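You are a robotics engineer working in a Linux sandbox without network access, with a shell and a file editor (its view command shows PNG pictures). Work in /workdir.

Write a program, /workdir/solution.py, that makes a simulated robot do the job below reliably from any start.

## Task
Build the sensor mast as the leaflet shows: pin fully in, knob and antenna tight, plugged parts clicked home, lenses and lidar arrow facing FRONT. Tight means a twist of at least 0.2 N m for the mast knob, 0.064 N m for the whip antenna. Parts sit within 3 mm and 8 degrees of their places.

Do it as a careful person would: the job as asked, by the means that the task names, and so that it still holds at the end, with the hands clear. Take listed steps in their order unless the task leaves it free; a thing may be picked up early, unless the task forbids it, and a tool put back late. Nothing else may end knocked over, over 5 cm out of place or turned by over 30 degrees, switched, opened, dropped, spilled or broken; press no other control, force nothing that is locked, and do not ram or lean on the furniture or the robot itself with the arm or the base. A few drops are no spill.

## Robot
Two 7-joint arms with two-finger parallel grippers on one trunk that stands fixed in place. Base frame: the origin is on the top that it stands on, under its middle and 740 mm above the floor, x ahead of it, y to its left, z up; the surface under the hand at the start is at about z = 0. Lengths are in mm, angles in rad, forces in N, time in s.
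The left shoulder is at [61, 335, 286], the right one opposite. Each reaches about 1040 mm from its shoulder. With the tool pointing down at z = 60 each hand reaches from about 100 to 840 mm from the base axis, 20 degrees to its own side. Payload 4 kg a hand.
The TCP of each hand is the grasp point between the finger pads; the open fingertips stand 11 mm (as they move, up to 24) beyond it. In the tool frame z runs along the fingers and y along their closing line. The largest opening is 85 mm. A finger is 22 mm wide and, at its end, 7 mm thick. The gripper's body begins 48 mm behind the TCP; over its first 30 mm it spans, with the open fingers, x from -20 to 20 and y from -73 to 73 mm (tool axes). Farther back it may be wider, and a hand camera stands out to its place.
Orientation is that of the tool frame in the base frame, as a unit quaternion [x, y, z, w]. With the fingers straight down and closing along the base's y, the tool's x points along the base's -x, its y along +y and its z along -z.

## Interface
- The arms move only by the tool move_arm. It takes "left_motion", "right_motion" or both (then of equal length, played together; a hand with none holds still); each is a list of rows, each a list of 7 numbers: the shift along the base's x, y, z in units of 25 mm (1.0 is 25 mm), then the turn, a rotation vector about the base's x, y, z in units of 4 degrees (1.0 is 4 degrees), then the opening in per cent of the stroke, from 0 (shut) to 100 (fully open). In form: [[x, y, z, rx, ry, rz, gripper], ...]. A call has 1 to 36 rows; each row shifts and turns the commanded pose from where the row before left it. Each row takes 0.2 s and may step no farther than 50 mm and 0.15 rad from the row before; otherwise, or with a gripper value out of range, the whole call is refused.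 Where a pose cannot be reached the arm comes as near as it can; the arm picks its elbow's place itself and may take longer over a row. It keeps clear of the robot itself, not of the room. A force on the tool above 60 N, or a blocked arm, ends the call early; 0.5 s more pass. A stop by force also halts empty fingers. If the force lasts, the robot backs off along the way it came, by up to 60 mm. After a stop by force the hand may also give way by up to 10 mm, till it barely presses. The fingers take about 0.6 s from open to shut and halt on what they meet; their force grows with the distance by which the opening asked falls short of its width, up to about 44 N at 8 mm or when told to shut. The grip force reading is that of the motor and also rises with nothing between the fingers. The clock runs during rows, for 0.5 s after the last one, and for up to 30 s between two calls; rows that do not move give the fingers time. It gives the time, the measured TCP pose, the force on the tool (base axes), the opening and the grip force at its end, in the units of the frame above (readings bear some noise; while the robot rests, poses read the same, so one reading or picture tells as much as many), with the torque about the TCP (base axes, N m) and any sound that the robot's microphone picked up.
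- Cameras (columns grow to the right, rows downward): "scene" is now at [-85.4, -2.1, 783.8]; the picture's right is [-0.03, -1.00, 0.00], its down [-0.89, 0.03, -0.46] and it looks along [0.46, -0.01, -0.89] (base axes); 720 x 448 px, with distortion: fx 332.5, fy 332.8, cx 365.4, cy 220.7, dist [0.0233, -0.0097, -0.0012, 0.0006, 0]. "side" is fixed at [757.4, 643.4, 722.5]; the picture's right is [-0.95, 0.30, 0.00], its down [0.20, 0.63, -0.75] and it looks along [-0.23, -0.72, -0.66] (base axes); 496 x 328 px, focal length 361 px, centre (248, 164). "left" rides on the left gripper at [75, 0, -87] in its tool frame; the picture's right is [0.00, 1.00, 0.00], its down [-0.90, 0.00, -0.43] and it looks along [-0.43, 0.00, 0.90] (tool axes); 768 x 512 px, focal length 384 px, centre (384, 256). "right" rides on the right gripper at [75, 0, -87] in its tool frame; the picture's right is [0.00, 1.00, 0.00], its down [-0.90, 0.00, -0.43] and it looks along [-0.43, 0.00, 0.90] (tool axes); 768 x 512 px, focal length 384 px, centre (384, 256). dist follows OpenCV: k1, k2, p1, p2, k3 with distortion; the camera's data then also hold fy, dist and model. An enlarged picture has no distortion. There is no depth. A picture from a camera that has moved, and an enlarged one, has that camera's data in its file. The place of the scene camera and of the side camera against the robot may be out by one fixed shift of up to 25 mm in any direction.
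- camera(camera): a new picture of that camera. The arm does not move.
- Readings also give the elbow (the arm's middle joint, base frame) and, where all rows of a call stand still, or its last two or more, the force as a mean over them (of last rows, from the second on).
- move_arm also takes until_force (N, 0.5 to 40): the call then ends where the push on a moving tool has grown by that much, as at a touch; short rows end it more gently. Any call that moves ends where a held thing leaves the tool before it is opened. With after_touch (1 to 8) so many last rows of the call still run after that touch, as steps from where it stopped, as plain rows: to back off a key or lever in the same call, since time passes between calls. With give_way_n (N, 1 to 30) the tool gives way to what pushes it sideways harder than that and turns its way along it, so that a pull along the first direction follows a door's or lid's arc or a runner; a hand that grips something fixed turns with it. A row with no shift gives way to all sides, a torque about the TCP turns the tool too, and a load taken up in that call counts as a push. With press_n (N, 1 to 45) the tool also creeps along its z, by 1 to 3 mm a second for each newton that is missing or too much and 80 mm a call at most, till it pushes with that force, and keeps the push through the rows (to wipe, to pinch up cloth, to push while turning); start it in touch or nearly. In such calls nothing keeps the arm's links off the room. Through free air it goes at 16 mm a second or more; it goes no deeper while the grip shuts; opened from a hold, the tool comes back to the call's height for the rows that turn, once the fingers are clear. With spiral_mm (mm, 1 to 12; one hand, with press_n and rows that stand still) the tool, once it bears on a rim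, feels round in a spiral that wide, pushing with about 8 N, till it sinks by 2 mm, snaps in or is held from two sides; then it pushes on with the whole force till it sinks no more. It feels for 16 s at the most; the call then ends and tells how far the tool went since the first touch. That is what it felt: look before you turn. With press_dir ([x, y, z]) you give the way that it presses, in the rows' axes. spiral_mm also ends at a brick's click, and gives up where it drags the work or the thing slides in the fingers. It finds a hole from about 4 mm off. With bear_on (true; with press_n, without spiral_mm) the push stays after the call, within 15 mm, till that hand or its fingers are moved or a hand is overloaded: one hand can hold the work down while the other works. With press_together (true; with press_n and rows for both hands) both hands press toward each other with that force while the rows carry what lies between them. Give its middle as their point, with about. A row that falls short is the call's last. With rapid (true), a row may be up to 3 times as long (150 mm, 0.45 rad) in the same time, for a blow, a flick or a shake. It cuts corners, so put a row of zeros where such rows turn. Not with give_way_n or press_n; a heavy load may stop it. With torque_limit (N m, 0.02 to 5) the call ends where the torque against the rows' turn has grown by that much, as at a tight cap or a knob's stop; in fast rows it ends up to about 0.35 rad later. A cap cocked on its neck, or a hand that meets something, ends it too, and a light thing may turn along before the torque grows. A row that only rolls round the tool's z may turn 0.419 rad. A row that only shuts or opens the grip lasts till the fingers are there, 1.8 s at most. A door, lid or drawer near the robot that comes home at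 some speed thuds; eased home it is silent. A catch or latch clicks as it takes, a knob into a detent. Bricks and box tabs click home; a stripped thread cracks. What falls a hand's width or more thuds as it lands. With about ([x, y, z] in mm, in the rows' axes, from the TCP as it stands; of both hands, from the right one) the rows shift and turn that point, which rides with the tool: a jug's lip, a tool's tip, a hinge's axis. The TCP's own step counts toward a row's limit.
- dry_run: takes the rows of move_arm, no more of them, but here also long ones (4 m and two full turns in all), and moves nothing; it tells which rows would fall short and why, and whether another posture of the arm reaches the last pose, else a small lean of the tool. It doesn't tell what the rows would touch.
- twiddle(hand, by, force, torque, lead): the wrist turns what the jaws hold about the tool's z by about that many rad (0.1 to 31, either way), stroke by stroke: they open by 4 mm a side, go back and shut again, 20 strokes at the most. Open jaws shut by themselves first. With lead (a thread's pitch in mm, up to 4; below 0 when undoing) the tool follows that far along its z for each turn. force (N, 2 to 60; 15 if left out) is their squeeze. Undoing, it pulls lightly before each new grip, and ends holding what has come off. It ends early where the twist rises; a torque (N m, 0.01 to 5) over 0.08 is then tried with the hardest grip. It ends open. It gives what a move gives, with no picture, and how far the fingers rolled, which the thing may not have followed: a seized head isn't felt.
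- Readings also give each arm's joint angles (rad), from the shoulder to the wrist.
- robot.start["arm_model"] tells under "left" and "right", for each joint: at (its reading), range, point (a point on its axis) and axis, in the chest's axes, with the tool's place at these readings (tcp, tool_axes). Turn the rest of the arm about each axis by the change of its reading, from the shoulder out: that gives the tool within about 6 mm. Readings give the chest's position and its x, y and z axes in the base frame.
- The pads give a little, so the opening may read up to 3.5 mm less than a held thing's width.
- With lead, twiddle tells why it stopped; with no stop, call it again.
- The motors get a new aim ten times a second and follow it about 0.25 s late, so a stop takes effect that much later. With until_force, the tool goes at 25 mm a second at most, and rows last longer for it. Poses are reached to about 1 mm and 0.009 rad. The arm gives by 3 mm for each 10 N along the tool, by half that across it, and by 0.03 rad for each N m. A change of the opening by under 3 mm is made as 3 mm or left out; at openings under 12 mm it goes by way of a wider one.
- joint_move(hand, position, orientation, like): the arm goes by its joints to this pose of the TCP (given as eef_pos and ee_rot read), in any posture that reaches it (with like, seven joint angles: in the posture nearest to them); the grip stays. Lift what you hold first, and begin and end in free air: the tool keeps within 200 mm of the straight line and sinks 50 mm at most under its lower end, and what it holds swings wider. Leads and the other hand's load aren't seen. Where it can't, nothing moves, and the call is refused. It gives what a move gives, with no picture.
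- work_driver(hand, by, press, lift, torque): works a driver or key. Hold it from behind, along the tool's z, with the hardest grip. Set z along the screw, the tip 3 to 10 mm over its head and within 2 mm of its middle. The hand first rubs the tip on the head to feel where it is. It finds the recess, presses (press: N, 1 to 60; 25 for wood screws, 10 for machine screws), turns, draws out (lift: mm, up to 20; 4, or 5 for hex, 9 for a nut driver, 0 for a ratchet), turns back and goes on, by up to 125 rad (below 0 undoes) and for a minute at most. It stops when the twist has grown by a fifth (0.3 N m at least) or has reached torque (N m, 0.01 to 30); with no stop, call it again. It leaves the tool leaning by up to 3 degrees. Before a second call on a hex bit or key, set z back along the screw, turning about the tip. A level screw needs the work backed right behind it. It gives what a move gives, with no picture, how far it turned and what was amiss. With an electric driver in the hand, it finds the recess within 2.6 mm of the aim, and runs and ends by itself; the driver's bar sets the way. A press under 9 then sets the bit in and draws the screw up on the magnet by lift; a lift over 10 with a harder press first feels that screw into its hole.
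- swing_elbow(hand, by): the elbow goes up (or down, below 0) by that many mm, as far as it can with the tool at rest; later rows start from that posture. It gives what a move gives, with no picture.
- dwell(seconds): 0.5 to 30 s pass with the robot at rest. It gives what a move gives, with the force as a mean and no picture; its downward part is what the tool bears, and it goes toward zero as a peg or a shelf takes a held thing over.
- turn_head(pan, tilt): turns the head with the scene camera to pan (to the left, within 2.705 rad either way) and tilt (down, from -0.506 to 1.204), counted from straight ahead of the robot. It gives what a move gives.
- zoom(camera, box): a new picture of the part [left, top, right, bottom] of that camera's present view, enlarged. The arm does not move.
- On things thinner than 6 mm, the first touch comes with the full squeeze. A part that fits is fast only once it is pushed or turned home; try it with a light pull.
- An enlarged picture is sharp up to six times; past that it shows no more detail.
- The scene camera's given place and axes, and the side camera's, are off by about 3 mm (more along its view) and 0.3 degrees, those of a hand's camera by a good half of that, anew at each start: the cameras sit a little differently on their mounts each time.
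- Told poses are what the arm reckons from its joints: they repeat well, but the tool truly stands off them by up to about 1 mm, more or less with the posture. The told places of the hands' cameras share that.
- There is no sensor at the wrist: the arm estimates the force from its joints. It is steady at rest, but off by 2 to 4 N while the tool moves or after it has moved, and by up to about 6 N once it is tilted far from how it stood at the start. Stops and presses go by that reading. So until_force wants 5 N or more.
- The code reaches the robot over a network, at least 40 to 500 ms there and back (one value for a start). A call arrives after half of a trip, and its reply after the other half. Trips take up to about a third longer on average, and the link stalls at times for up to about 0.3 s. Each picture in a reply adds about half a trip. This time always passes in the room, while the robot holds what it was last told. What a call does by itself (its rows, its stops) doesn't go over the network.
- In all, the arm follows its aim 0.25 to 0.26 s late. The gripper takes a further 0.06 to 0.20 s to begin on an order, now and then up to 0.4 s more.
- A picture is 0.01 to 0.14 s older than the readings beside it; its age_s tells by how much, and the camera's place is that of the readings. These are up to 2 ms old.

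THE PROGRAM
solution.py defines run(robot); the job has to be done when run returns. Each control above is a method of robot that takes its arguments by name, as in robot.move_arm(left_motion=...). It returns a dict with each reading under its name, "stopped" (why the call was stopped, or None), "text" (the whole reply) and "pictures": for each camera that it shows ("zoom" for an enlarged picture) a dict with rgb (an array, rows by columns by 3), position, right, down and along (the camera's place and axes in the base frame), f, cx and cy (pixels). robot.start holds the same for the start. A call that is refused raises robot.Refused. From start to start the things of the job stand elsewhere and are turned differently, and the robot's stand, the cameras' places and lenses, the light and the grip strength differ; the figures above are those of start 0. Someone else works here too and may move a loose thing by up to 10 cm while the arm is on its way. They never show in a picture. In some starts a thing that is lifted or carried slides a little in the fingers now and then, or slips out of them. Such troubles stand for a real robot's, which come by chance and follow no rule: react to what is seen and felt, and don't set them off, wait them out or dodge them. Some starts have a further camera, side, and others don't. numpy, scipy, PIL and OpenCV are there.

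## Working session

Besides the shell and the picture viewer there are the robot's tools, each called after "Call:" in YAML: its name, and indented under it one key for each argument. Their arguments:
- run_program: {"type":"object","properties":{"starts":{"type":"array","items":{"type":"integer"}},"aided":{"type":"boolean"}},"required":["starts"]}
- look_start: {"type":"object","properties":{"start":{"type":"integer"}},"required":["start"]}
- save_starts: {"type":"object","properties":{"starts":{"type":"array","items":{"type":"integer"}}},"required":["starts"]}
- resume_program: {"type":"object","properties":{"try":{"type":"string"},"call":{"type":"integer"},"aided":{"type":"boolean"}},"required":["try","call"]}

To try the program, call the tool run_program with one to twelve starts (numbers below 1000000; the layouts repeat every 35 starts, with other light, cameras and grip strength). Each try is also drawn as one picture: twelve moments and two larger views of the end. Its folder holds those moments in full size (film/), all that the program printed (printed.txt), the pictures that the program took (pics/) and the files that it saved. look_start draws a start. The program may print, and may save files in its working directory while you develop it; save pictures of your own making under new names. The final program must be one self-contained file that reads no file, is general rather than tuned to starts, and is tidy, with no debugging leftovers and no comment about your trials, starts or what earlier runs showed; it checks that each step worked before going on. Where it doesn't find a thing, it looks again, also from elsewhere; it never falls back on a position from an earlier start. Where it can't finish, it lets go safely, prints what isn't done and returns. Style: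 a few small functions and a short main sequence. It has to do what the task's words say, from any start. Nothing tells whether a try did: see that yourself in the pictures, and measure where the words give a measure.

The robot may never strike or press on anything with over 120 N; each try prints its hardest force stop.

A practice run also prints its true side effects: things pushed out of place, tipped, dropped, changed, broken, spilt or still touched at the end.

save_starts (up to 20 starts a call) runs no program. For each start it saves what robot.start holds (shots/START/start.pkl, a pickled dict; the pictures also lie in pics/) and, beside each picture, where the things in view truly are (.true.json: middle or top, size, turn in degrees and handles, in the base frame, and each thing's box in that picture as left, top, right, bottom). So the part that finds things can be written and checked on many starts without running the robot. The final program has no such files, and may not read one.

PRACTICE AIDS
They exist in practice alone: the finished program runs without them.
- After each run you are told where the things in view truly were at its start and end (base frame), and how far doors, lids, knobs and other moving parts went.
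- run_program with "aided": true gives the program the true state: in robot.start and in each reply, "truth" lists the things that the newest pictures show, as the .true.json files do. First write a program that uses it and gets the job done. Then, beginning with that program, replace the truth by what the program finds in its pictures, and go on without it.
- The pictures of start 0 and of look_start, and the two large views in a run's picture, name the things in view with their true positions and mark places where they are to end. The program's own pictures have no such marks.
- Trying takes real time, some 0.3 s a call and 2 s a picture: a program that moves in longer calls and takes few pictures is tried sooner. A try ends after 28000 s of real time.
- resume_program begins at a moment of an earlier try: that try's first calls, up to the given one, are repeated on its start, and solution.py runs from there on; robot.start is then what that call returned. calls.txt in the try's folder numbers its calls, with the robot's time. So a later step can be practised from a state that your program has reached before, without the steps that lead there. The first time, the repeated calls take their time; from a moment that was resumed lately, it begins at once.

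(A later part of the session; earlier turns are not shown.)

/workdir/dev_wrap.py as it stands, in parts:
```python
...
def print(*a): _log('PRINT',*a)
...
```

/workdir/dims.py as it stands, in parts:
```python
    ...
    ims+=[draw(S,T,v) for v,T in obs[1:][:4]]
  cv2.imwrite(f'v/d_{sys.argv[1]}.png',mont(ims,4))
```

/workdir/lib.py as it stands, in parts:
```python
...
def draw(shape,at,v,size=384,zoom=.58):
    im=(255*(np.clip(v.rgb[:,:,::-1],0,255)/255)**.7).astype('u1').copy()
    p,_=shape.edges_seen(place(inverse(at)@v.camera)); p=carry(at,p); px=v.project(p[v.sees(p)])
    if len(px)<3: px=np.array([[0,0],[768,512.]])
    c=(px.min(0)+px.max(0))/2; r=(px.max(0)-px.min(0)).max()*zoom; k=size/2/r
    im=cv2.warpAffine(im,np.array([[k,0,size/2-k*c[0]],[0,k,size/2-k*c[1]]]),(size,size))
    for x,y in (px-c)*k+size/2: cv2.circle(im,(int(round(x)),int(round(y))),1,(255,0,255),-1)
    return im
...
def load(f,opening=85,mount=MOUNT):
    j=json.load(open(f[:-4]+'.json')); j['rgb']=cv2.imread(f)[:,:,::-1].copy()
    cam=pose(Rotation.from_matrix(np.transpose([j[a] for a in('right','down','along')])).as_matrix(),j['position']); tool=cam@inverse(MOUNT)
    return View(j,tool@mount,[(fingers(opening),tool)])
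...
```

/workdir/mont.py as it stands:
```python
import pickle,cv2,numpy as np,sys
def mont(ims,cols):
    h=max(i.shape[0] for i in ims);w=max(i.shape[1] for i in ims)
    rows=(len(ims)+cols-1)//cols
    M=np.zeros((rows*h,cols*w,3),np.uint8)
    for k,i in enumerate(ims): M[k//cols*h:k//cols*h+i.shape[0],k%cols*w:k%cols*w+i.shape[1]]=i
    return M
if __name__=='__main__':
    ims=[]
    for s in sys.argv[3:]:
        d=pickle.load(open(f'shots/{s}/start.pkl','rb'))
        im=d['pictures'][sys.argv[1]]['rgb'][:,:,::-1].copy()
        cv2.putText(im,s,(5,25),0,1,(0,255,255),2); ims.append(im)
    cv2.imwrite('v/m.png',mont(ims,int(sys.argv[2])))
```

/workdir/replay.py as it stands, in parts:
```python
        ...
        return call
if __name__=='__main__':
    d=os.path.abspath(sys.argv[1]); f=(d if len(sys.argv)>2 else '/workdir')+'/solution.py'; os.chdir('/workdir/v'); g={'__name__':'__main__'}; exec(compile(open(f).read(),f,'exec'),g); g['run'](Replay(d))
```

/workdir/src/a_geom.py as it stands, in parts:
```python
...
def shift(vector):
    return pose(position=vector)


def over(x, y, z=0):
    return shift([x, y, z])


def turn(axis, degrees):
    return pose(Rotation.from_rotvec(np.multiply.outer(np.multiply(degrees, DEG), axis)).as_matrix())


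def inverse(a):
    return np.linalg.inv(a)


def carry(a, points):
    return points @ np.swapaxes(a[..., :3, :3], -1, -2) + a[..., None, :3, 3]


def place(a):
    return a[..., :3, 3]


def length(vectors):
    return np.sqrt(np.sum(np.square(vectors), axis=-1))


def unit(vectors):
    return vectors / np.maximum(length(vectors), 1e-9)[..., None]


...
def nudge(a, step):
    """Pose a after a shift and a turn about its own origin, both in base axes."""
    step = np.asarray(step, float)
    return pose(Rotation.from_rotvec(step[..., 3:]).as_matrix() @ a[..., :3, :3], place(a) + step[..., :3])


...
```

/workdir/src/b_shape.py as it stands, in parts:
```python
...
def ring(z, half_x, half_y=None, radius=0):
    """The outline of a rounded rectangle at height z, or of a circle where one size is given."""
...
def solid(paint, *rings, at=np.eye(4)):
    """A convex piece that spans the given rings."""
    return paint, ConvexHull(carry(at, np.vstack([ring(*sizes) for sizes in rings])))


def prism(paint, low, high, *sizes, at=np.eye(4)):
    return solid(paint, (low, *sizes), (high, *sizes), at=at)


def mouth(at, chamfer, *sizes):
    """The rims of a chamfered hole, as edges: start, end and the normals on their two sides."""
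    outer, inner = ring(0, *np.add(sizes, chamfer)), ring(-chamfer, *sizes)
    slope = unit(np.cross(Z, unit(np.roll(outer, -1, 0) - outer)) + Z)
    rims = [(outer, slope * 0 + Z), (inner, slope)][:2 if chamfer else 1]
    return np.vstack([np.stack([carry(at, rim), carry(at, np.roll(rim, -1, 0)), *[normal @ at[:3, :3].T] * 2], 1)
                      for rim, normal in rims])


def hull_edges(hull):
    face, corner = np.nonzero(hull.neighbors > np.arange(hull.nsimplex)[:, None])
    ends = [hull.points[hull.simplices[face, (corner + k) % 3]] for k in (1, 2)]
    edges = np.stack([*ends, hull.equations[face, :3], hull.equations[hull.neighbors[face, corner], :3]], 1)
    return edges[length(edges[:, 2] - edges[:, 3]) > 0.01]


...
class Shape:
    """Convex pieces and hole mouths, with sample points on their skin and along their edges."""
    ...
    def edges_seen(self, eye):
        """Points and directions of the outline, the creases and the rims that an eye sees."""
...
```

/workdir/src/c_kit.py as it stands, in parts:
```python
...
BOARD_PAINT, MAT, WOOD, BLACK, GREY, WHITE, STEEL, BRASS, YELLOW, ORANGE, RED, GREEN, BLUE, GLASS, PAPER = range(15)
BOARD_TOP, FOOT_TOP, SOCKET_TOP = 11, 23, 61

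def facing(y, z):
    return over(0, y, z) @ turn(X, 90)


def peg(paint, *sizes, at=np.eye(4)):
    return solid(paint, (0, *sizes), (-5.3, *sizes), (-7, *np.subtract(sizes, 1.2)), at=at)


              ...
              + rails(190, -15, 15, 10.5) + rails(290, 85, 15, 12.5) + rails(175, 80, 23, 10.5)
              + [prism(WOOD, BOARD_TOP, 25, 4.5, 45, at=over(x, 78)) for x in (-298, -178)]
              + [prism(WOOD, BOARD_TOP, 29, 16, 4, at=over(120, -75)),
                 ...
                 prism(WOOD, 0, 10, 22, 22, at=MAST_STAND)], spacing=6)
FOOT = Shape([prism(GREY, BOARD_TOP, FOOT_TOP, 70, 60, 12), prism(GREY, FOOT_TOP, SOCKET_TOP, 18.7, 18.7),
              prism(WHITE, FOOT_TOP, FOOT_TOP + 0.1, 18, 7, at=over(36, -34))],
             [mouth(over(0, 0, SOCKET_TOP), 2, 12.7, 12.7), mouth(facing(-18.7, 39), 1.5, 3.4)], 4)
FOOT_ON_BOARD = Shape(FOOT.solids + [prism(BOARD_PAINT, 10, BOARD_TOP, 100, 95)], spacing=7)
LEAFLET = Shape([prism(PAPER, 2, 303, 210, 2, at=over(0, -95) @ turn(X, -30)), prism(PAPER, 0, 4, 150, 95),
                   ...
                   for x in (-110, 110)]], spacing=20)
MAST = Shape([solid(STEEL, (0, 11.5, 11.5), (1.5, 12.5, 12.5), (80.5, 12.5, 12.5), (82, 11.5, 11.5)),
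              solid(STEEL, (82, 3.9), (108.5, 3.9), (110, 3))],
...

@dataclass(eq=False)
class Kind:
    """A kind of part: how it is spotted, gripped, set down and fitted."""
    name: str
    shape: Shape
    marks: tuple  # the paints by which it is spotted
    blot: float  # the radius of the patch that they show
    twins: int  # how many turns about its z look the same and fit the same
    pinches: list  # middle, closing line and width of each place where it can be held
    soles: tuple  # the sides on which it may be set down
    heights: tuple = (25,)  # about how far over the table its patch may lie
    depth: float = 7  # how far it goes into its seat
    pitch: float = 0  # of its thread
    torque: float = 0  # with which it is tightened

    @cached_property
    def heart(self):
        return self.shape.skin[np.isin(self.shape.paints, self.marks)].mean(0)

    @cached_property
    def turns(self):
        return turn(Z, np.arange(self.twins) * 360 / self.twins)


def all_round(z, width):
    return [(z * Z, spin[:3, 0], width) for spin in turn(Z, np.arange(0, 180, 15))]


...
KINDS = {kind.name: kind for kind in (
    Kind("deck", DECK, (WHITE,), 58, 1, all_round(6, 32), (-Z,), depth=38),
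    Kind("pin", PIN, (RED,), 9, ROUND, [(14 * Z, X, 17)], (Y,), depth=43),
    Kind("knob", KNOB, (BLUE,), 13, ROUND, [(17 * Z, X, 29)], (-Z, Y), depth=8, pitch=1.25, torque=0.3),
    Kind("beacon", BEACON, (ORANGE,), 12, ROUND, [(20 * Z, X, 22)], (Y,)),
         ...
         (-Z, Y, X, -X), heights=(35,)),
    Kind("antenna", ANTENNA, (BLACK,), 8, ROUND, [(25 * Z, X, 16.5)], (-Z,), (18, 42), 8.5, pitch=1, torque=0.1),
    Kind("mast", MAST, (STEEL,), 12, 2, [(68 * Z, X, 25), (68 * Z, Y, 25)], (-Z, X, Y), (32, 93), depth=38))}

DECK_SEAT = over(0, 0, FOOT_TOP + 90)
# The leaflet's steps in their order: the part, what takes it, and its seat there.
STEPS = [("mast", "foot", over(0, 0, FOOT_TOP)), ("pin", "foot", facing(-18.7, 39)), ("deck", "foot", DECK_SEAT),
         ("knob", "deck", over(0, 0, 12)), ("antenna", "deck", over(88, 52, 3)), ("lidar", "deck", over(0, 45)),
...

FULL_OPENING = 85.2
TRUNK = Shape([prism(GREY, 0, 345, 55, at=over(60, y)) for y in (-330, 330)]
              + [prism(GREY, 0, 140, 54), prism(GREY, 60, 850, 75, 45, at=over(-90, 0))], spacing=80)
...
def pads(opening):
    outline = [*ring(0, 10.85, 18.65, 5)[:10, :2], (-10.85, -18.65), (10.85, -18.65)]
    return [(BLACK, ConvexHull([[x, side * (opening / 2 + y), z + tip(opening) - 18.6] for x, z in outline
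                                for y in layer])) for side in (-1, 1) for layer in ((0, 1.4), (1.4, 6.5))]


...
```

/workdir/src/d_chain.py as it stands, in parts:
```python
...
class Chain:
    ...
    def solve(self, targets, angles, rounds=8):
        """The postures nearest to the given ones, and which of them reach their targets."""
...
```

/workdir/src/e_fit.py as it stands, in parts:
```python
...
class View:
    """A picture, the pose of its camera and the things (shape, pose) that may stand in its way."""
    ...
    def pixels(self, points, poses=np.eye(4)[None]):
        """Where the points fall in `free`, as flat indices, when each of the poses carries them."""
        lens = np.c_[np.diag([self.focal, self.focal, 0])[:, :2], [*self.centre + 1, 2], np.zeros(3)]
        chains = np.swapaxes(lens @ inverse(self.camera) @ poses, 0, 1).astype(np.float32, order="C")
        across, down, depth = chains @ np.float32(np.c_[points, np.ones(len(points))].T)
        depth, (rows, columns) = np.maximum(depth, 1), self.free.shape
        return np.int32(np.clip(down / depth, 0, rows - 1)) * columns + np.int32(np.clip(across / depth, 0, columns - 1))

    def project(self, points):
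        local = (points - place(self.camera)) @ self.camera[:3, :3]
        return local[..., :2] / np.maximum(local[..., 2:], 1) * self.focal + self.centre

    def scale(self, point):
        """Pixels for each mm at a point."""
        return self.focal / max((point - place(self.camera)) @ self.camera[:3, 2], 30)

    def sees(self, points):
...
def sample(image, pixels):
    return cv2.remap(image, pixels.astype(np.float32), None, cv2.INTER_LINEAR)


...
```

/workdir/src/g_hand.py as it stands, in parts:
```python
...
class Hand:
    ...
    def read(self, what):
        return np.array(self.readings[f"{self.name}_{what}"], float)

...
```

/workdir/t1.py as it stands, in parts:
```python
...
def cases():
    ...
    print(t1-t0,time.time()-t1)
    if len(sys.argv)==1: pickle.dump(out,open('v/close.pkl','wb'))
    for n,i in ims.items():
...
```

```bash
cd /workdir && cat > ba.py <<'E'
# bundle adjustment of shape dimensions. groups = [(pose,[views])]
from lib import *
from scipy.spatial import cKDTree
import inspect as _i
def seen(S,T,v):
    p,a=S.edges_seen(place(inverse(T)@v.camera)); p,a=carry(T,p),a@T[:3,:3].T; k=v.sees(p); return p[k],a[k]
def resid(S,T,v,reach):
    points,along=seen(S,T,v); scale=v.scale(points.mean(0)); pixels=v.project(points)
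    normal=unit(v.project(points+.1*along)-pixels)[:,::-1]*[1,-1]; spread=max(reach*scale,1.); offsets=np.arange(-int(2.5*spread)-2,int(2.5*spread)+3)
    xx,xy,yy=np.moveaxis(sample(v.slopes,pixels[:,None]+normal[:,None]*offsets[:,None]),2,0)
    e=xx*normal[:,:1]**2+2*xy*normal[:,:1]*normal[:,1:]+yy*normal[:,1:]**2; s=np.sqrt(np.maximum(4*e-3*(xx+yy),0)); b,p,a=s[:,:-2],s[:,1:-1],s[:,2:]
    where=offsets[1:-1]+np.clip((a-b)/np.maximum(4*p-2*b-2*a,1e-9),-1,1); w=((p>b)&(p>=a))*p**3/(p**3+.022**3)*np.exp(-.5*(where/spread)**2); t=w.sum(1)
    miss=(w*where).sum(1)/(t+1e-9)/scale; pull=np.stack([np.sum((v.project(points+.1*x)-pixels)*normal,1) for x in(X,Y,Z)],1)*10/scale
    return points,along,pull,miss,t/(t+.15)/(.3+reach)**2,w.max(1)
def bundle(f,groups,fixed=(),sig=1.,off=.3,reaches=(1,.7,.5,.4,.3,.25,.25,.2)):
    P={k:v.default for k,v in _i.signature(f).parameters.items()}; P0=dict(P); K=[k for k in P if k not in fixed]
    G=[[T,vs,np.zeros((len(vs),3))] for T,vs in groups]
    for reach in reaches:
        S=f(**P); D=[f(**{**P,k:P[k]+.06}) for k in K]; trees=[cKDTree(np.c_[d.edges[:,0],6*np.abs(d.edges[:,1]),2*(d.edges[:,2]+d.edges[:,3])]) for d in D]
        n=len(K); N=n+sum(6+3*len(g[1]) for g in G); A=np.zeros((N,N)); b=np.zeros(N); A[:n,:n]=np.eye(n)/sig**2; b[:n]=[(P0[k]-P[k])/sig**2 for k in K]; o=n; ms=[]
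        key=np.c_[S.edges[:,0],6*np.abs(S.edges[:,1]),2*(S.edges[:,2]+S.edges[:,3])]; own=cKDTree(S.edges[:,0]); moves=[]
        for d,t in zip(D,trees):
            q=d.edges[t.query(key)[1]]; m=q[:,0]-S.edges[:,0]; m-=q[:,1]*np.sum(m*q[:,1],1)[:,None]; m[length(m)>.13]=0; moves.append(m/.06)
        for T,vs,dv in G:
            A[o:o+6,o:o+6]+=np.diag([.01]*3+[30]*3)
            for j,v in enumerate(vs):
                Tj=shift(dv[j])@T; pts,al,pull,miss,w,m=resid(S,Tj,v,reach); ms.append(m.mean()); J=np.zeros((len(pts),N)); idx=own.query(carry(inverse(Tj),pts))[1]
                for i,mv in enumerate(moves): J[:,i]=np.sum(mv[idx]@T[:3,:3].T*pull,1)
                s=slice(o+6+3*j,o+9+3*j); J[:,o:o+6]=np.c_[pull,np.cross(pts-place(Tj),pull)]; J[:,s]=pull
                A+=J.T@(J*w[:,None]); b+=J.T@(w*miss); A[s,s]+=np.eye(3)*10/off**2; b[s]-=dv[j]*10/off**2
            o+=6+3*len(vs)
        x=np.linalg.solve(A,b); o=n
        for i,k in enumerate(K): P[k]+=float(np.clip(x[i],-.6,.6))
        for g in G: g[0]=nudge(g[0],x[o:o+6]); g[2]+=x[o+6:o+6+3*len(g[1])].reshape(-1,3); o+=6+3*len(g[1])
    sd=np.sqrt(np.diag(np.linalg.inv(A)))
    print(f.__name__,len(G),' '.join(f'{k}={P[k]:.2f}'+(f'(±{s:.1f})' if s>.12 else '') for k,s in zip(K,sd)),f'| m {np.mean(ms):.2f} off {np.sqrt(np.mean(np.vstack([g[2] for g in G])**2)):.2f}',flush=True)
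    return f(**P),G
def pg(paint,pz,pl,pc,*s,at=np.eye(4)): return solid(paint,(0,*s),(-pz,*s),(-pl,*np.subtract(s,pc)),at=at)
def pin(r=8.4,h=20,sr=2.9,sl=43,sz=39,tr=1.5): return Shape([prism(RED,0,h,r),solid(STEEL,(0,sr),(-sz,sr),(-sl,tr))],spacing=1)
def mast(a=12.5,h=82,c=1,sr=3.9,hz=16,hr=3.3,hc=1,top=110): return Shape([solid(STEEL,(0,a-1,a-1),(1.5,a,a),(h-c,a,a),(h,a-c,a-c)),solid(STEEL,(h,sr),(top-1.5,sr),(top,3))],[mouth(turn(Z,s)@facing(-a,hz),hc,hr) for s in(0,180)],1.5)
def foot(a=70,b=60,r=12,h=23,s=18.7,top=61,m=12.7,c=2,hz=40.5,hr=3.4,hc=1.5,lx=36,ly=-34,la=18,lb=7):
    return Shape([prism(GREY,11,h,a,b,r),prism(GREY,h,top,s,s),prism(WHITE,h,h+.1,la,lb,at=over(lx,ly))],[mouth(over(0,0,top),c,m,m),mouth(facing(-s,hz),hc,hr)],2)
def deck(a=106,b=60,cy=12,r=12,t=8,hr=16,hh=12,cx=82,cyy=-29,ca=10.2,cb=4.2,lx=40,ly=-31,la=5.2,lb=4.2,rx=-74,ry=40,ra=7.2,rb=7.2,bx=52,by=28,br=5.2,dx=14,dy=45,d1=4.2,d2=2.7,ax=88,ay=52,nh=3,nr=6,sh=11.5,sr=2.9,c=1,hole=4.3):
    return Shape([prism(WHITE,-t,0,a,b,r,at=over(0,cy)),prism(WHITE,0,hh,hr),prism(GREY,-18,-t,18,18),prism(BRASS,0,nh,nr,at=over(ax,ay)),prism(STEEL,nh,sh,sr,at=over(ax,ay))],
      [mouth(over(k*cx,cyy),c,ca,cb) for k in(1,-1)]+[mouth(over(k*lx,ly),c,la,lb) for k in(1,-1)]+[mouth(over(rx,ry),c,ra,rb),mouth(over(bx,by),c,br),mouth(over(-dx,dy),c,d1),mouth(over(dx,dy),c,d2),mouth(over(0,0,hh),c,hole)],2.5)
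def knob(r=8.5,h=11,r1=14.3,h1=24,hr=4.2): return Shape([prism(BRASS,0,h,r),prism(BLUE,h,h1,r1)],[mouth(over(0,0,h1),0,hr)],1)
def antenna(r=8.2,h=12,r1=8.2,h1=36,h2=42,r2=4.3,r3=3.4,h3=70,top=72): return Shape([prism(BRASS,0,h,r),solid(BLACK,(h,r1),(h1,r1),(h2,r2)),solid(BLACK,(h2,r2),(h3,r3),(top,2))],spacing=1)
def lidar(r=23.9,h=17,r1=22.4,h1=38,r2=23.1,h2=42,top=43,p1=4,p2=2.5,ax=9,ay=5,at_=16):
    return Shape([prism(GREY,0,h,r),prism(BLACK,h,h1,r1),solid(GREY,(h1,r2),(h2,r2),(top,17)),peg(STEEL,p1,at=over(-14,0)),peg(STEEL,p2,at=over(14,0)),(WHITE,ConvexHull([[x,y,z] for x,y in((-ax,ay),(ax,ay),(0,-at_)) for z in(top,top+.1)]))],spacing=1.5)
def beacon(pr=4.9,pz=5.3,pl=7,pc=1.2,br=11.2,bh=12,r1=10.9,z1=31,r2=8.8,z2=37,r3=4.5,z3=41): return Shape([pg(BLACK,pz,pl,pc,pr),prism(BLACK,0,bh,br),solid(ORANGE,(bh,r1),(z1,r1),(z2,r2),(z3,r3))],spacing=1)
def receiver(a=20.9,r=9,h=15,b=16.9,r2=9,h2=19): return Shape([peg(BLACK,7,7),prism(GREEN,0,h,a,a,r),prism(GREEN,h,h2,b,b,r2)],spacing=1.5)
def lamp(hx=11,hy=10,h=29,r=3,px=5,py=4,pl=7,pc=1.2,pz=5.3,lr=8.8,ll=5,lz=16.3,oy=0): return Shape([pg(BLACK,pz,pl,pc,px,py,at=over(0,oy)),prism(YELLOW,0,h,hx,hy,r),prism(STEEL,0,ll,lr,at=facing(-hy,lz))],spacing=1)
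def camera(hx=18,hy=13,h=35,r=4,px=10,py=4,pl=7,pc=1.2,pz=5.3,lr=10,ll=12,lz=19.5,gr=7.6,s0=7.5,s1=9,sr=10.7,oy=0):
    return Shape([pg(BLACK,pz,pl,pc,px,py,at=over(0,oy)),prism(BLACK,0,h,hx,hy,r),prism(BLACK,0,ll,lr,at=facing(-hy,lz)),prism(STEEL,s0,s1,sr,at=facing(-hy,lz)),prism(GLASS,ll,ll+.1,gr,at=facing(-hy,lz)),prism(BLACK,6,29,13,.6,at=over(0,hy+.5))],spacing=1.2)
@lru_cache
def mount_of(d,h):
    fs=sorted(glob.glob(f'{d}/pics/*_{h}.png'))[:2]; vs=[]
    for f in fs: j=json.load(open(f[:-4]+'.json')); j['rgb']=cv2.imread(f)[:,:,::-1].copy(); vs.append(View(j,MOUNT))
    S=Shape(pads(85.2)); return inverse(max([fit(S,g,vs,1.5,(3,3,3,1e-4,1e-4,1e-4)) for g in shift(2.5*np.vstack([0*X,np.eye(3),-np.eye(3)]))],key=lambda r:r[1].mean())[0])@MOUNT
def cal(f,opening=85):
    d=f.split('/pics')[0]; h=[x for x in sorted(glob.glob(d+'/pics/*t.png')) if x<=f][-1].split('_')[-1][:-4]; return load(f,opening,mount_of(d,h))
if __name__=='__main__':
    C=pickle.load(open('v/close.pkl','rb')); ims=[]
    for n in sys.argv[1:]:
        if n=='foot':
            import t1; gs=[(over(*t['centre'][:2])@turn(Z,t['yaw']),[cal(f) for f in fs],t) for s,t,fs in t1.cases() if 'foot' in t['name']]; sh=FOOT
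        else: gs=[(shift(c[1]['centre'])@turn(Z,c[1]['yaw'])@shift(-MAST.middle) if n=='mast' else c[4],[cal(f) for f in c[2]],c[1]) for c in C if c[3]==n]; sh=KINDS[n].shape
        S,G=bundle(globals()[n],[(fit(sh,T,vs,2)[0],vs) for T,vs,_ in gs])
        print('   z-truth',np.array([place(g[0]@shift(S.middle))[2]-t[2]['centre'][2] for g,t in zip(G,gs)]).round(1))
        ims+=[draw(S,shift(dv[0])@T,vs[0],300) for T,vs,dv in G[:4]]
    cv2.imwrite(f'v/d_{sys.argv[1]}.png',mont(ims,4))
E
export OMP_NUM_THREADS=1; (timeout 550 python3 ba.py pin mast foot deck knob > v/p0.txt 2>&1 &  timeout 550 python3 ba.py antenna lidar beacon receiver lamp camera > v/p1.txt 2>&1; wait); cat v/p0.txt v/p1.txt
```

```text
pin 7 r=8.17 h=19.56 sr=2.59 sl=43.31 sz=38.73(±0.2) tr=1.67 | m 0.51 off 0.08
   z-truth [-3.1 -0.4  1.2  0.  -1.7 -2.1 -1.5]
mast 4 a=12.22 h=79.40(±0.1) c=0.53 sr=3.81 hz=14.94(±0.2) hr=4.56 hc=-0.06 top=108.98(±0.2) | m 0.58 off 0.29
   z-truth [1.2 0.5 2.5 0.8]
foot 4 a=69.63 b=59.66 r=11.44 h=23.28 s=18.81 top=58.53 m=12.72 c=1.82 hz=38.96(±0.2) hr=3.55 hc=1.45 lx=36.06 ly=-33.89 la=18.23 lb=7.20 | m 0.75 off 0.54
   z-truth [0.9 0.9 0.2 1.3]
deck 4 a=106.02 b=60.05 cy=13.79 r=12.79 t=3.57 hr=15.66 hh=11.80 cx=81.85 cyy=-27.18 ca=10.08 cb=3.95 lx=39.94 ly=-29.13 la=5.15 lb=4.08 rx=-73.58 ry=41.78 ra=7.03 rb=6.96 bx=51.95 by=29.87 br=4.81 dx=13.93 dy=46.79 d1=3.83 d2=2.35 ax=87.84 ay=53.78 nh=1.75 nr=5.92 sh=11.63 sr=2.78 c=0.04 hole=4.08 | m 0.78 off 0.77
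   z-truth [-0.5 -0.1 -1.6 -1.5]
knob 4 r=8.50(±1.0) h=11.18(±0.7) r1=14.79 h1=23.82(±0.7) hr=4.24 | m 0.55 off 0.18
   z-truth [-3.7 -1.   2.2 -0.4]
antenna 8 r=8.15 h=12.50(±0.1) r1=8.27 h1=35.92(±0.1) h2=41.62(±0.1) r2=4.09 r3=3.50 h3=69.77(±0.1) top=72.32(±0.1) | m 0.81 off 0.19
   z-truth [-2.   0.3 -1.3  0.2  0.2  0.4 -0.6  0.9]
lidar 6 r=23.93 h=15.21(±0.1) r1=22.43 h1=35.78(±0.2) r2=23.50 h2=40.46(±0.1) top=41.77(±0.1) p1=4.00(±1.0) p2=2.50(±1.0) ax=9.14 ay=4.11 at_=17.24 | m 0.77 off 0.08
   z-truth [-0.2  0.7  0.4  1.2  1.1  0.8]
beacon 8 pr=4.83 pz=5.64(±0.1) pl=7.46 pc=1.28 br=11.28 bh=11.98 r1=10.85 z1=31.06(±0.2) r2=8.91 z2=36.63 r3=4.92 z3=39.86 | m 0.75 off 0.16
   z-truth [-1.3  1.4  0.4  0.4  0.4  1.4 -0.5  1. ]
receiver 10 a=20.99 r=8.37 h=13.93 b=17.01 r2=8.30 h2=17.94 | m 0.81 off 0.22
   z-truth [-0.7  1.  -0.7  0.3  0.1  0.9 -0.   0.3 -0.  -0. ]
lamp 13 hx=10.89 hy=9.85 h=28.05 r=2.95 px=4.96 py=4.03 pl=7.47 pc=0.97 pz=5.29 lr=9.25 ll=5.18 lz=16.00 oy=0.05 | m 0.70 off 0.19
   z-truth [-1.2 -5.1 -0.7  1.1 -0.5  1.7  0.7  0.7 -0.8 -0.2  0.2 -1.1  0.7]
camera 13 hx=17.91 hy=12.96 h=34.15 r=4.25 px=10.05 py=3.97 pl=7.46 pc=0.92 pz=5.20(±0.2) lr=10.13 ll=12.99 lz=18.18 gr=7.83 s0=7.69 s1=9.48 sr=10.66 oy=-0.11 | m 0.64 off 0.16
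   z-truth [-2.1 -1.7 -0.8 -0.7 -0.5  0.8 -0.6  0.4  0.3  0.5 -0.4 -0.1 -0.9]
```

```bash
cd /workdir
python3 -c "
import cv2
im=cv2.imread('/workdir/v/d_pin.png'); cv2.imwrite('/workdir/v/m.png',im[300:])"
```

```text
(no output)
```

View /workdir/v/m.png

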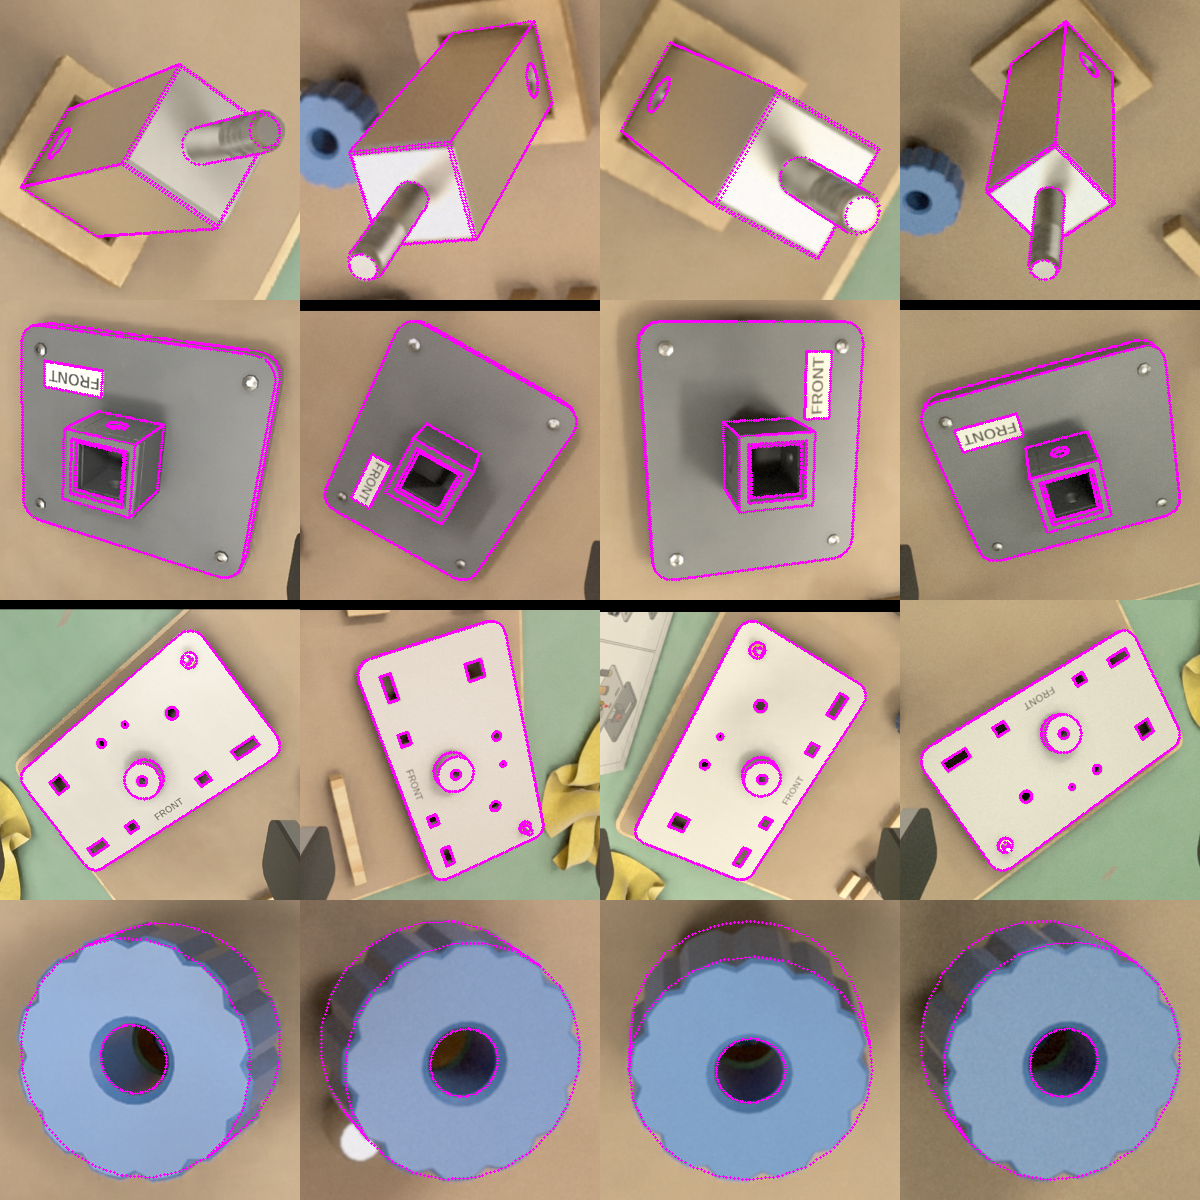

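```bash
cd /workdir && ls runs/009_start0/pics/*.png | tail -8 | tr '\n' ' '; ls runs/009_start1/pics/*.png | sed -n '32,50p' | xargs -n1 basename | tr '\n' ' '
```

```text
runs/009_start0/pics/076_right.png runs/009_start0/pics/088_right.png runs/009_start0/pics/089_zoom.png runs/009_start0/pics/091_zoom.png runs/009_start0/pics/094_zoom.png runs/009_start0/pics/097_zoom.png runs/009_start0/pics/106_zoom.png runs/009_start0/pics/107_right.png 111_zoom.png 113_zoom.png 115_zoom.png 119_zoom.png 127_zoom.png 128_right.png 141_right.png 142_zoom.png 145_zoom.png 148_zoom.png 151_zoom.png 159_zoom.png 160_right.png 168_right.png 169_zoom.png 172_zoom.png 174_zoom.png 178_zoom.png 184_zoom.png 
```

```bash
cd /workdir && cat > t6.py <<'E'
from ba import *
gs=[]
for d,ns,c in(('runs/009_start0',('091','094','097'),[417,-338,30]),('runs/009_start1',('113','115','119'),[517,-438,30])):
    vs=[load(f'{d}/pics/{n}_zoom.png',o,mount_of(d,'right')) for n,o in zip(ns,(28,28,43))]
    gs.append((fit(DECK,shift(c)@turn(Z,90)@shift(-DECK.middle),vs,2)[0],vs))
def deck(a=106,b=60,cy=13,r=12.5,t=8,hr=16,hh=12,cx=82,cyy=-28,ca=10.2,cb=4.2,lx=40,ly=-30,la=5.2,lb=4.2,rx=-74,ry=41,ra=7.2,rb=7.2,bx=52,by=29,br=5.2,dx=14,dy=46,d1=4.2,d2=2.7,ax=88,ay=53,nh=2,nr=6,sh=11.5,sr=2.9,c=1,hole=4.3,hc=1.5):
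    return Shape([prism(WHITE,-t,0,a,b,r,at=over(0,cy)),prism(WHITE,0,hh,hr),prism(GREY,-18,-t,18,18),prism(BRASS,0,nh,nr,at=over(ax,ay)),prism(STEEL,nh,sh,sr,at=over(ax,ay))],
      [mouth(over(k*cx,cyy),c,ca,cb) for k in(1,-1)]+[mouth(over(k*lx,ly),c,la,lb) for k in(1,-1)]+[mouth(over(rx,ry),c,ra,rb),mouth(over(bx,by),c,br),mouth(over(-dx,dy),c,d1),mouth(over(dx,dy),c,d2),mouth(over(0,0,hh),hc,hole)],2.5)
S,G=bundle(deck,gs); ims=[]
for T,vs,dv in G:
    print(place(T@shift(S.middle)),dv.ravel())
    for p,r in(([0,0,6],26),([88,53,5],14),([-82,-28,0],14)):
      for v,o in list(zip(vs,dv))[1:]:
        at=shift(o)@T; c=v.project(carry(at,np.array([p],float)))[0]; k=150/(r*v.scale(carry(at,np.array([p],float))[0])); im=cv2.warpAffine(v.rgb[:,:,::-1].copy(),np.array([[k,0,150-k*c[0]],[0,k,150-k*c[1]]]),(300,300))
        for x,y in (v.project(seen(S,at,v)[0])-c)*k+150: cv2.circle(im,(int(round(x)),int(round(y))),0,(255,0,255),-1)
        ims.append(im)
cv2.imwrite('v/m.png',mont(ims,4))
E
OMP_NUM_THREADS=1 python3 t6.py
```

```text
deck 2 a=105.98 b=60.03 cy=13.75 r=12.51 t=4.14 hr=15.72 hh=12.06 cx=81.88 cyy=-27.24 ca=10.26 cb=3.93 lx=39.93 ly=-29.17 la=5.19 lb=4.07 rx=-73.81 ry=41.65 ra=7.23 rb=7.17 bx=51.80 by=29.79 br=5.10 dx=13.94 dy=46.73 d1=4.09 d2=2.72 ax=88.14 ay=54.04 nh=1.21(±0.1) nr=6.08 sh=11.26(±0.2) sr=2.54 c=0.02 hole=4.26 hc=0.02 | m 0.84 off 0.14
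[ 417.57 -337.92   30.29] [-0.12 -0.18  0.02 -0.06 -0.04  0.05  0.18  0.22 -0.08]
[ 516.19 -437.79   29.9 ] [ 0.24 -0.11  0.15 -0.27 -0.08 -0.04  0.03  0.19 -0.11]
```

View /workdir/v/m.png

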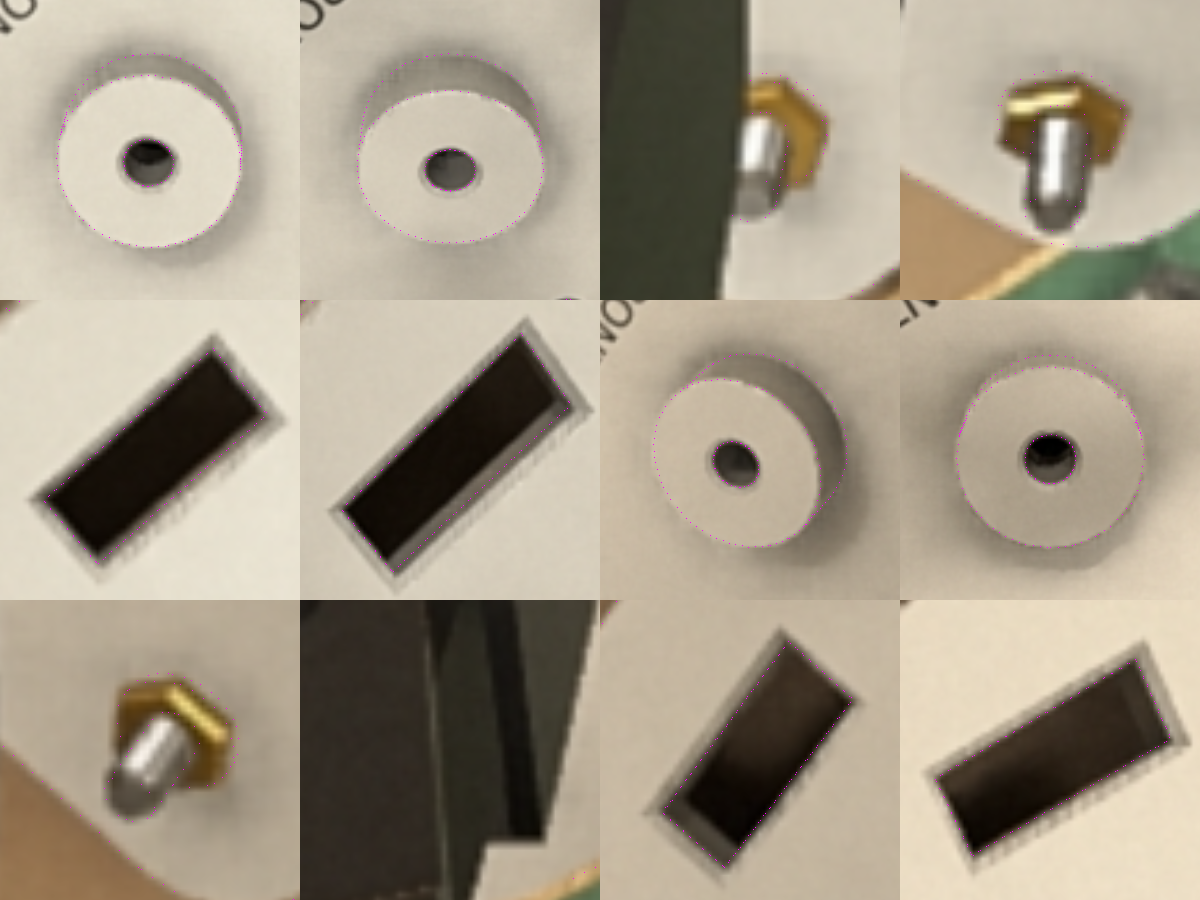

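```bash
cd /workdir && python3 - <<'E'
import re
s=open('src/b_shape.py').read()
a=s.index('def mouth'); b=s.index('def hull_edges')
s=s[:a]+'''def mouth(at, *sizes):
    """The rim of a hole, as edges: start, end and the normals on their two sides."""
    rim = carry(at, ring(0, *sizes))
    return np.stack(np.broadcast_arrays(rim, np.roll(rim, -1, 0), at[:3, 2], at[:3, 2]), 1)


'''+s[b:]
open('src/b_shape.py','w').write(s)
s=open('src/c_kit.py').read()
def rep(a,b):
    global s
    assert a in s,a
    s=s.replace(a,b)
rep('BOARD_TOP, FOOT_TOP, SOCKET_TOP = 11, 23, 61','BOARD_TOP, FOOT_TOP, PIN_HEIGHT, SOCKET_TOP = 11, 26, 42, 61')
rep('(-7, *np.subtract(sizes, 1.2))','(-7.5, *np.subtract(sizes, 1))')
rep('BOARD_TOP, 25, 4.5, 45','BOARD_TOP, 29, 4.5, 45')
a=s.index('FOOT = Shape'); b=s.index('FOOT_ON_BOARD')
s=s[:a]+'''FOOT = Shape([prism(GREY, 13.5, FOOT_TOP, 69.8, 59.8, 11.5), prism(GREY, FOOT_TOP, SOCKET_TOP, 18.9, 18.9),
              prism(WHITE, FOOT_TOP, FOOT_TOP + 0.1, 18.2, 7.2, at=over(36, -34))],
             [mouth(over(0, 0, SOCKET_TOP), 14.6, 14.6), mouth(over(0, 0, SOCKET_TOP - 1.8), 12.7, 12.7),
              mouth(facing(-18.9, PIN_HEIGHT), 5)], 4)
'''+s[b:]
a=s.index('MAST = Shape'); b=s.index('\n\n@dataclass')
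s=s[:a]+'''MAST = Shape([solid(STEEL, (0, 11.4, 11.4), (1.5, 12.3, 12.3), (80, 12.3, 12.3)),
              solid(STEEL, (80, 3.8), (108.5, 3.8), (110, 3))],
             [mouth(turn(Z, side) @ facing(-12.3, 16), 4.5) for side in (0, 180)], 3.5)
PIN = Shape([prism(RED, 0, 19.7, 8.2), solid(STEEL, (0, 2.6), (-39, 2.6), (-43.3, 1.7))], spacing=2)
DECK = Shape([prism(WHITE, -4, 0, 106, 60, 12.5, at=over(0, 14)), prism(WHITE, 0, 12, 15.8),
              prism(GREY, -18, -4, 18, 18), prism(BRASS, 0, 2, 6, at=over(88, 54)),
              prism(STEEL, 2, 11.5, 2.6, at=over(88, 54))],
             [mouth(over(x, y, -0.7), *sizes) for x, y, *sizes in (
                 (-82, -27, 10.2, 4.1), (82, -27, 10.2, 4.1), (-40, -29, 5.2, 4.1), (40, -29, 5.2, 4.1),
                 (-74, 42, 7.2, 7.2), (52, 30, 5.1), (-14, 47, 4.1), (14, 47, 2.7))]
             + [mouth(over(0, 0, 11.7), 4.2)], 6)
KNOB = Shape([prism(BRASS, 0, 11, 8.5), prism(BLUE, 11, 24, 14.6)], [mouth(over(0, 0, 23), 4.2)], 2.2)
ANTENNA = Shape([prism(BRASS, 0, 12.5, 8.2), solid(BLACK, (12.5, 8.3), (36, 8.3), (41.6, 4.1)),
                 solid(BLACK, (41.6, 4.1), (69.8, 3.5), (72.3, 2))])
LIDAR = Shape([prism(GREY, 0, 15.2, 23.9), prism(BLACK, 15.2, 36, 22.4), solid(GREY, (36, 23.5), (40.6, 23.5), (42, 17)),
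               peg(STEEL, 4, at=over(-14, 0)), peg(STEEL, 2.5, at=over(14, 0)),
               (WHITE, ConvexHull([[x, y, z] for x, y in ((-9, 4), (9, 4), (0, -17)) for z in (42, 42.1)]))],
              spacing=3.2)
BEACON = Shape([peg(BLACK, 4.8), prism(BLACK, 0, 12, 11.3),
                solid(ORANGE, (12, 10.9), (31, 10.9), (36.6, 8.9), (40, 4.9))], spacing=2.2)
RECEIVER = Shape([peg(BLACK, 7, 7), prism(GREEN, 0, 14, 21, 21, 8.4), prism(GREEN, 14, 18, 17, 17, 8.3)], spacing=3)
LAMP = Shape([peg(BLACK, 5, 4), prism(YELLOW, 0, 28, 10.9, 9.9, 3), prism(STEEL, 0, 5.2, 9.2, at=facing(-9.9, 16))],
             spacing=2.2)
CAMERA = Shape([peg(BLACK, 10, 4), prism(BLACK, 0, 34, 18, 13, 4), prism(BLACK, 0, 13, 10, at=facing(-13, 18)),
                prism(STEEL, 7.7, 9.5, 10.7, at=facing(-13, 18)), prism(GLASS, 13, 13.1, 7.8, at=facing(-13, 18))],
               spacing=2.8)
'''+s[b:]
rep('DECK_SEAT = over(0, 0, FOOT_TOP + 90)','DECK_SEAT = over(0, 0, FOOT_TOP + 84)')
a=s.index('STEPS = ['); b=s.index('\nFULL_OPENING')
s=s[:a]+'''STEPS = [("mast", "foot", over(0, 0, FOOT_TOP)), ("pin", "foot", facing(-19.2, PIN_HEIGHT)), ("deck", "foot", DECK_SEAT),
         ("knob", "deck", over(0, 0, 12)), ("antenna", "deck", over(88, 54, 2)), ("lidar", "deck", over(0, 47)),
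         ("beacon", "deck", over(52, 30)), ("receiver", "deck", over(-74, 42)),
         ("lamp", "deck", over(-40, -29)), ("lamp", "deck", over(40, -29)),
         ("camera", "deck", over(-82, -27)), ("camera", "deck", over(82, -27))]
'''+s[b:]
rep('all_round(6, 32), (-Z,), depth=38','all_round(6, 32), (-Z,), depth=44')
rep('depth=8, pitch=1.25','depth=14, pitch=1.25'); rep('(18, 42), 8.5,','(18, 42), 9.5,'); rep('depth: float = 7 ','depth: float = 7.5 ')
rep('(68 * Z, X, 25), (68 * Z, Y, 25)','(66 * Z, X, 25), (66 * Z, Y, 25)')
open('src/c_kit.py','w').write(s)
import pickle,cv2
from mont import mont
I=pickle.load(open('runs/009_start0/ims.pkl','rb')); J=pickle.load(open('runs/009_start2/ims.pkl','rb'))
L=[l for l in open('runs/009_start2/log.txt') if ' mast ' in l and 'fit' in l][:9]
print(''.join(l[:40]+l[l.index('mid'):] for l in L))
cv2.imwrite('v/m.png',mont([I[44],I[45],I[46]]+[J[int(l.split()[0][3:])] for l in L],6))
E
```

```text
   fit53 locate mast m0.69 n1 d [-14.8 -mid [360.1 -337.9 14.6] tilt [124]
   fit54 locate mast m0.48 n1 d [40.2 45mid [405.5 -293.3 16.1] tilt [70]
   fit55 locate mast m0.38 n1 d [-1.9 4.mid [657.4 -29.4 56.8] tilt [176]
   fit57 locate mast m0.40 n1 d [3.0 0.4mid [372.9 -328.8 36.5] tilt [117]
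   fit60 inspect mast m0.19 n1 d [11.5 3mid [380.9 -330.8 42.0] tilt [92]
   fit112 locate mast m0.41 n1 d [-10.4 mid [136.2 26.4 37.8] tilt [41]
   fit114 locate mast m0.61 n1 d [-1.7 -mid [656.3 -31.0 62.9] tilt [1]
   fit116 locate mast m0.41 n1 d [1.4 0.mid [418.0 -196.6 22.5] tilt [102]
   fit118 locate mast m0.48 n1 d [-9.2 -mid [140.9 26.3 57.8] tilt [32]
```

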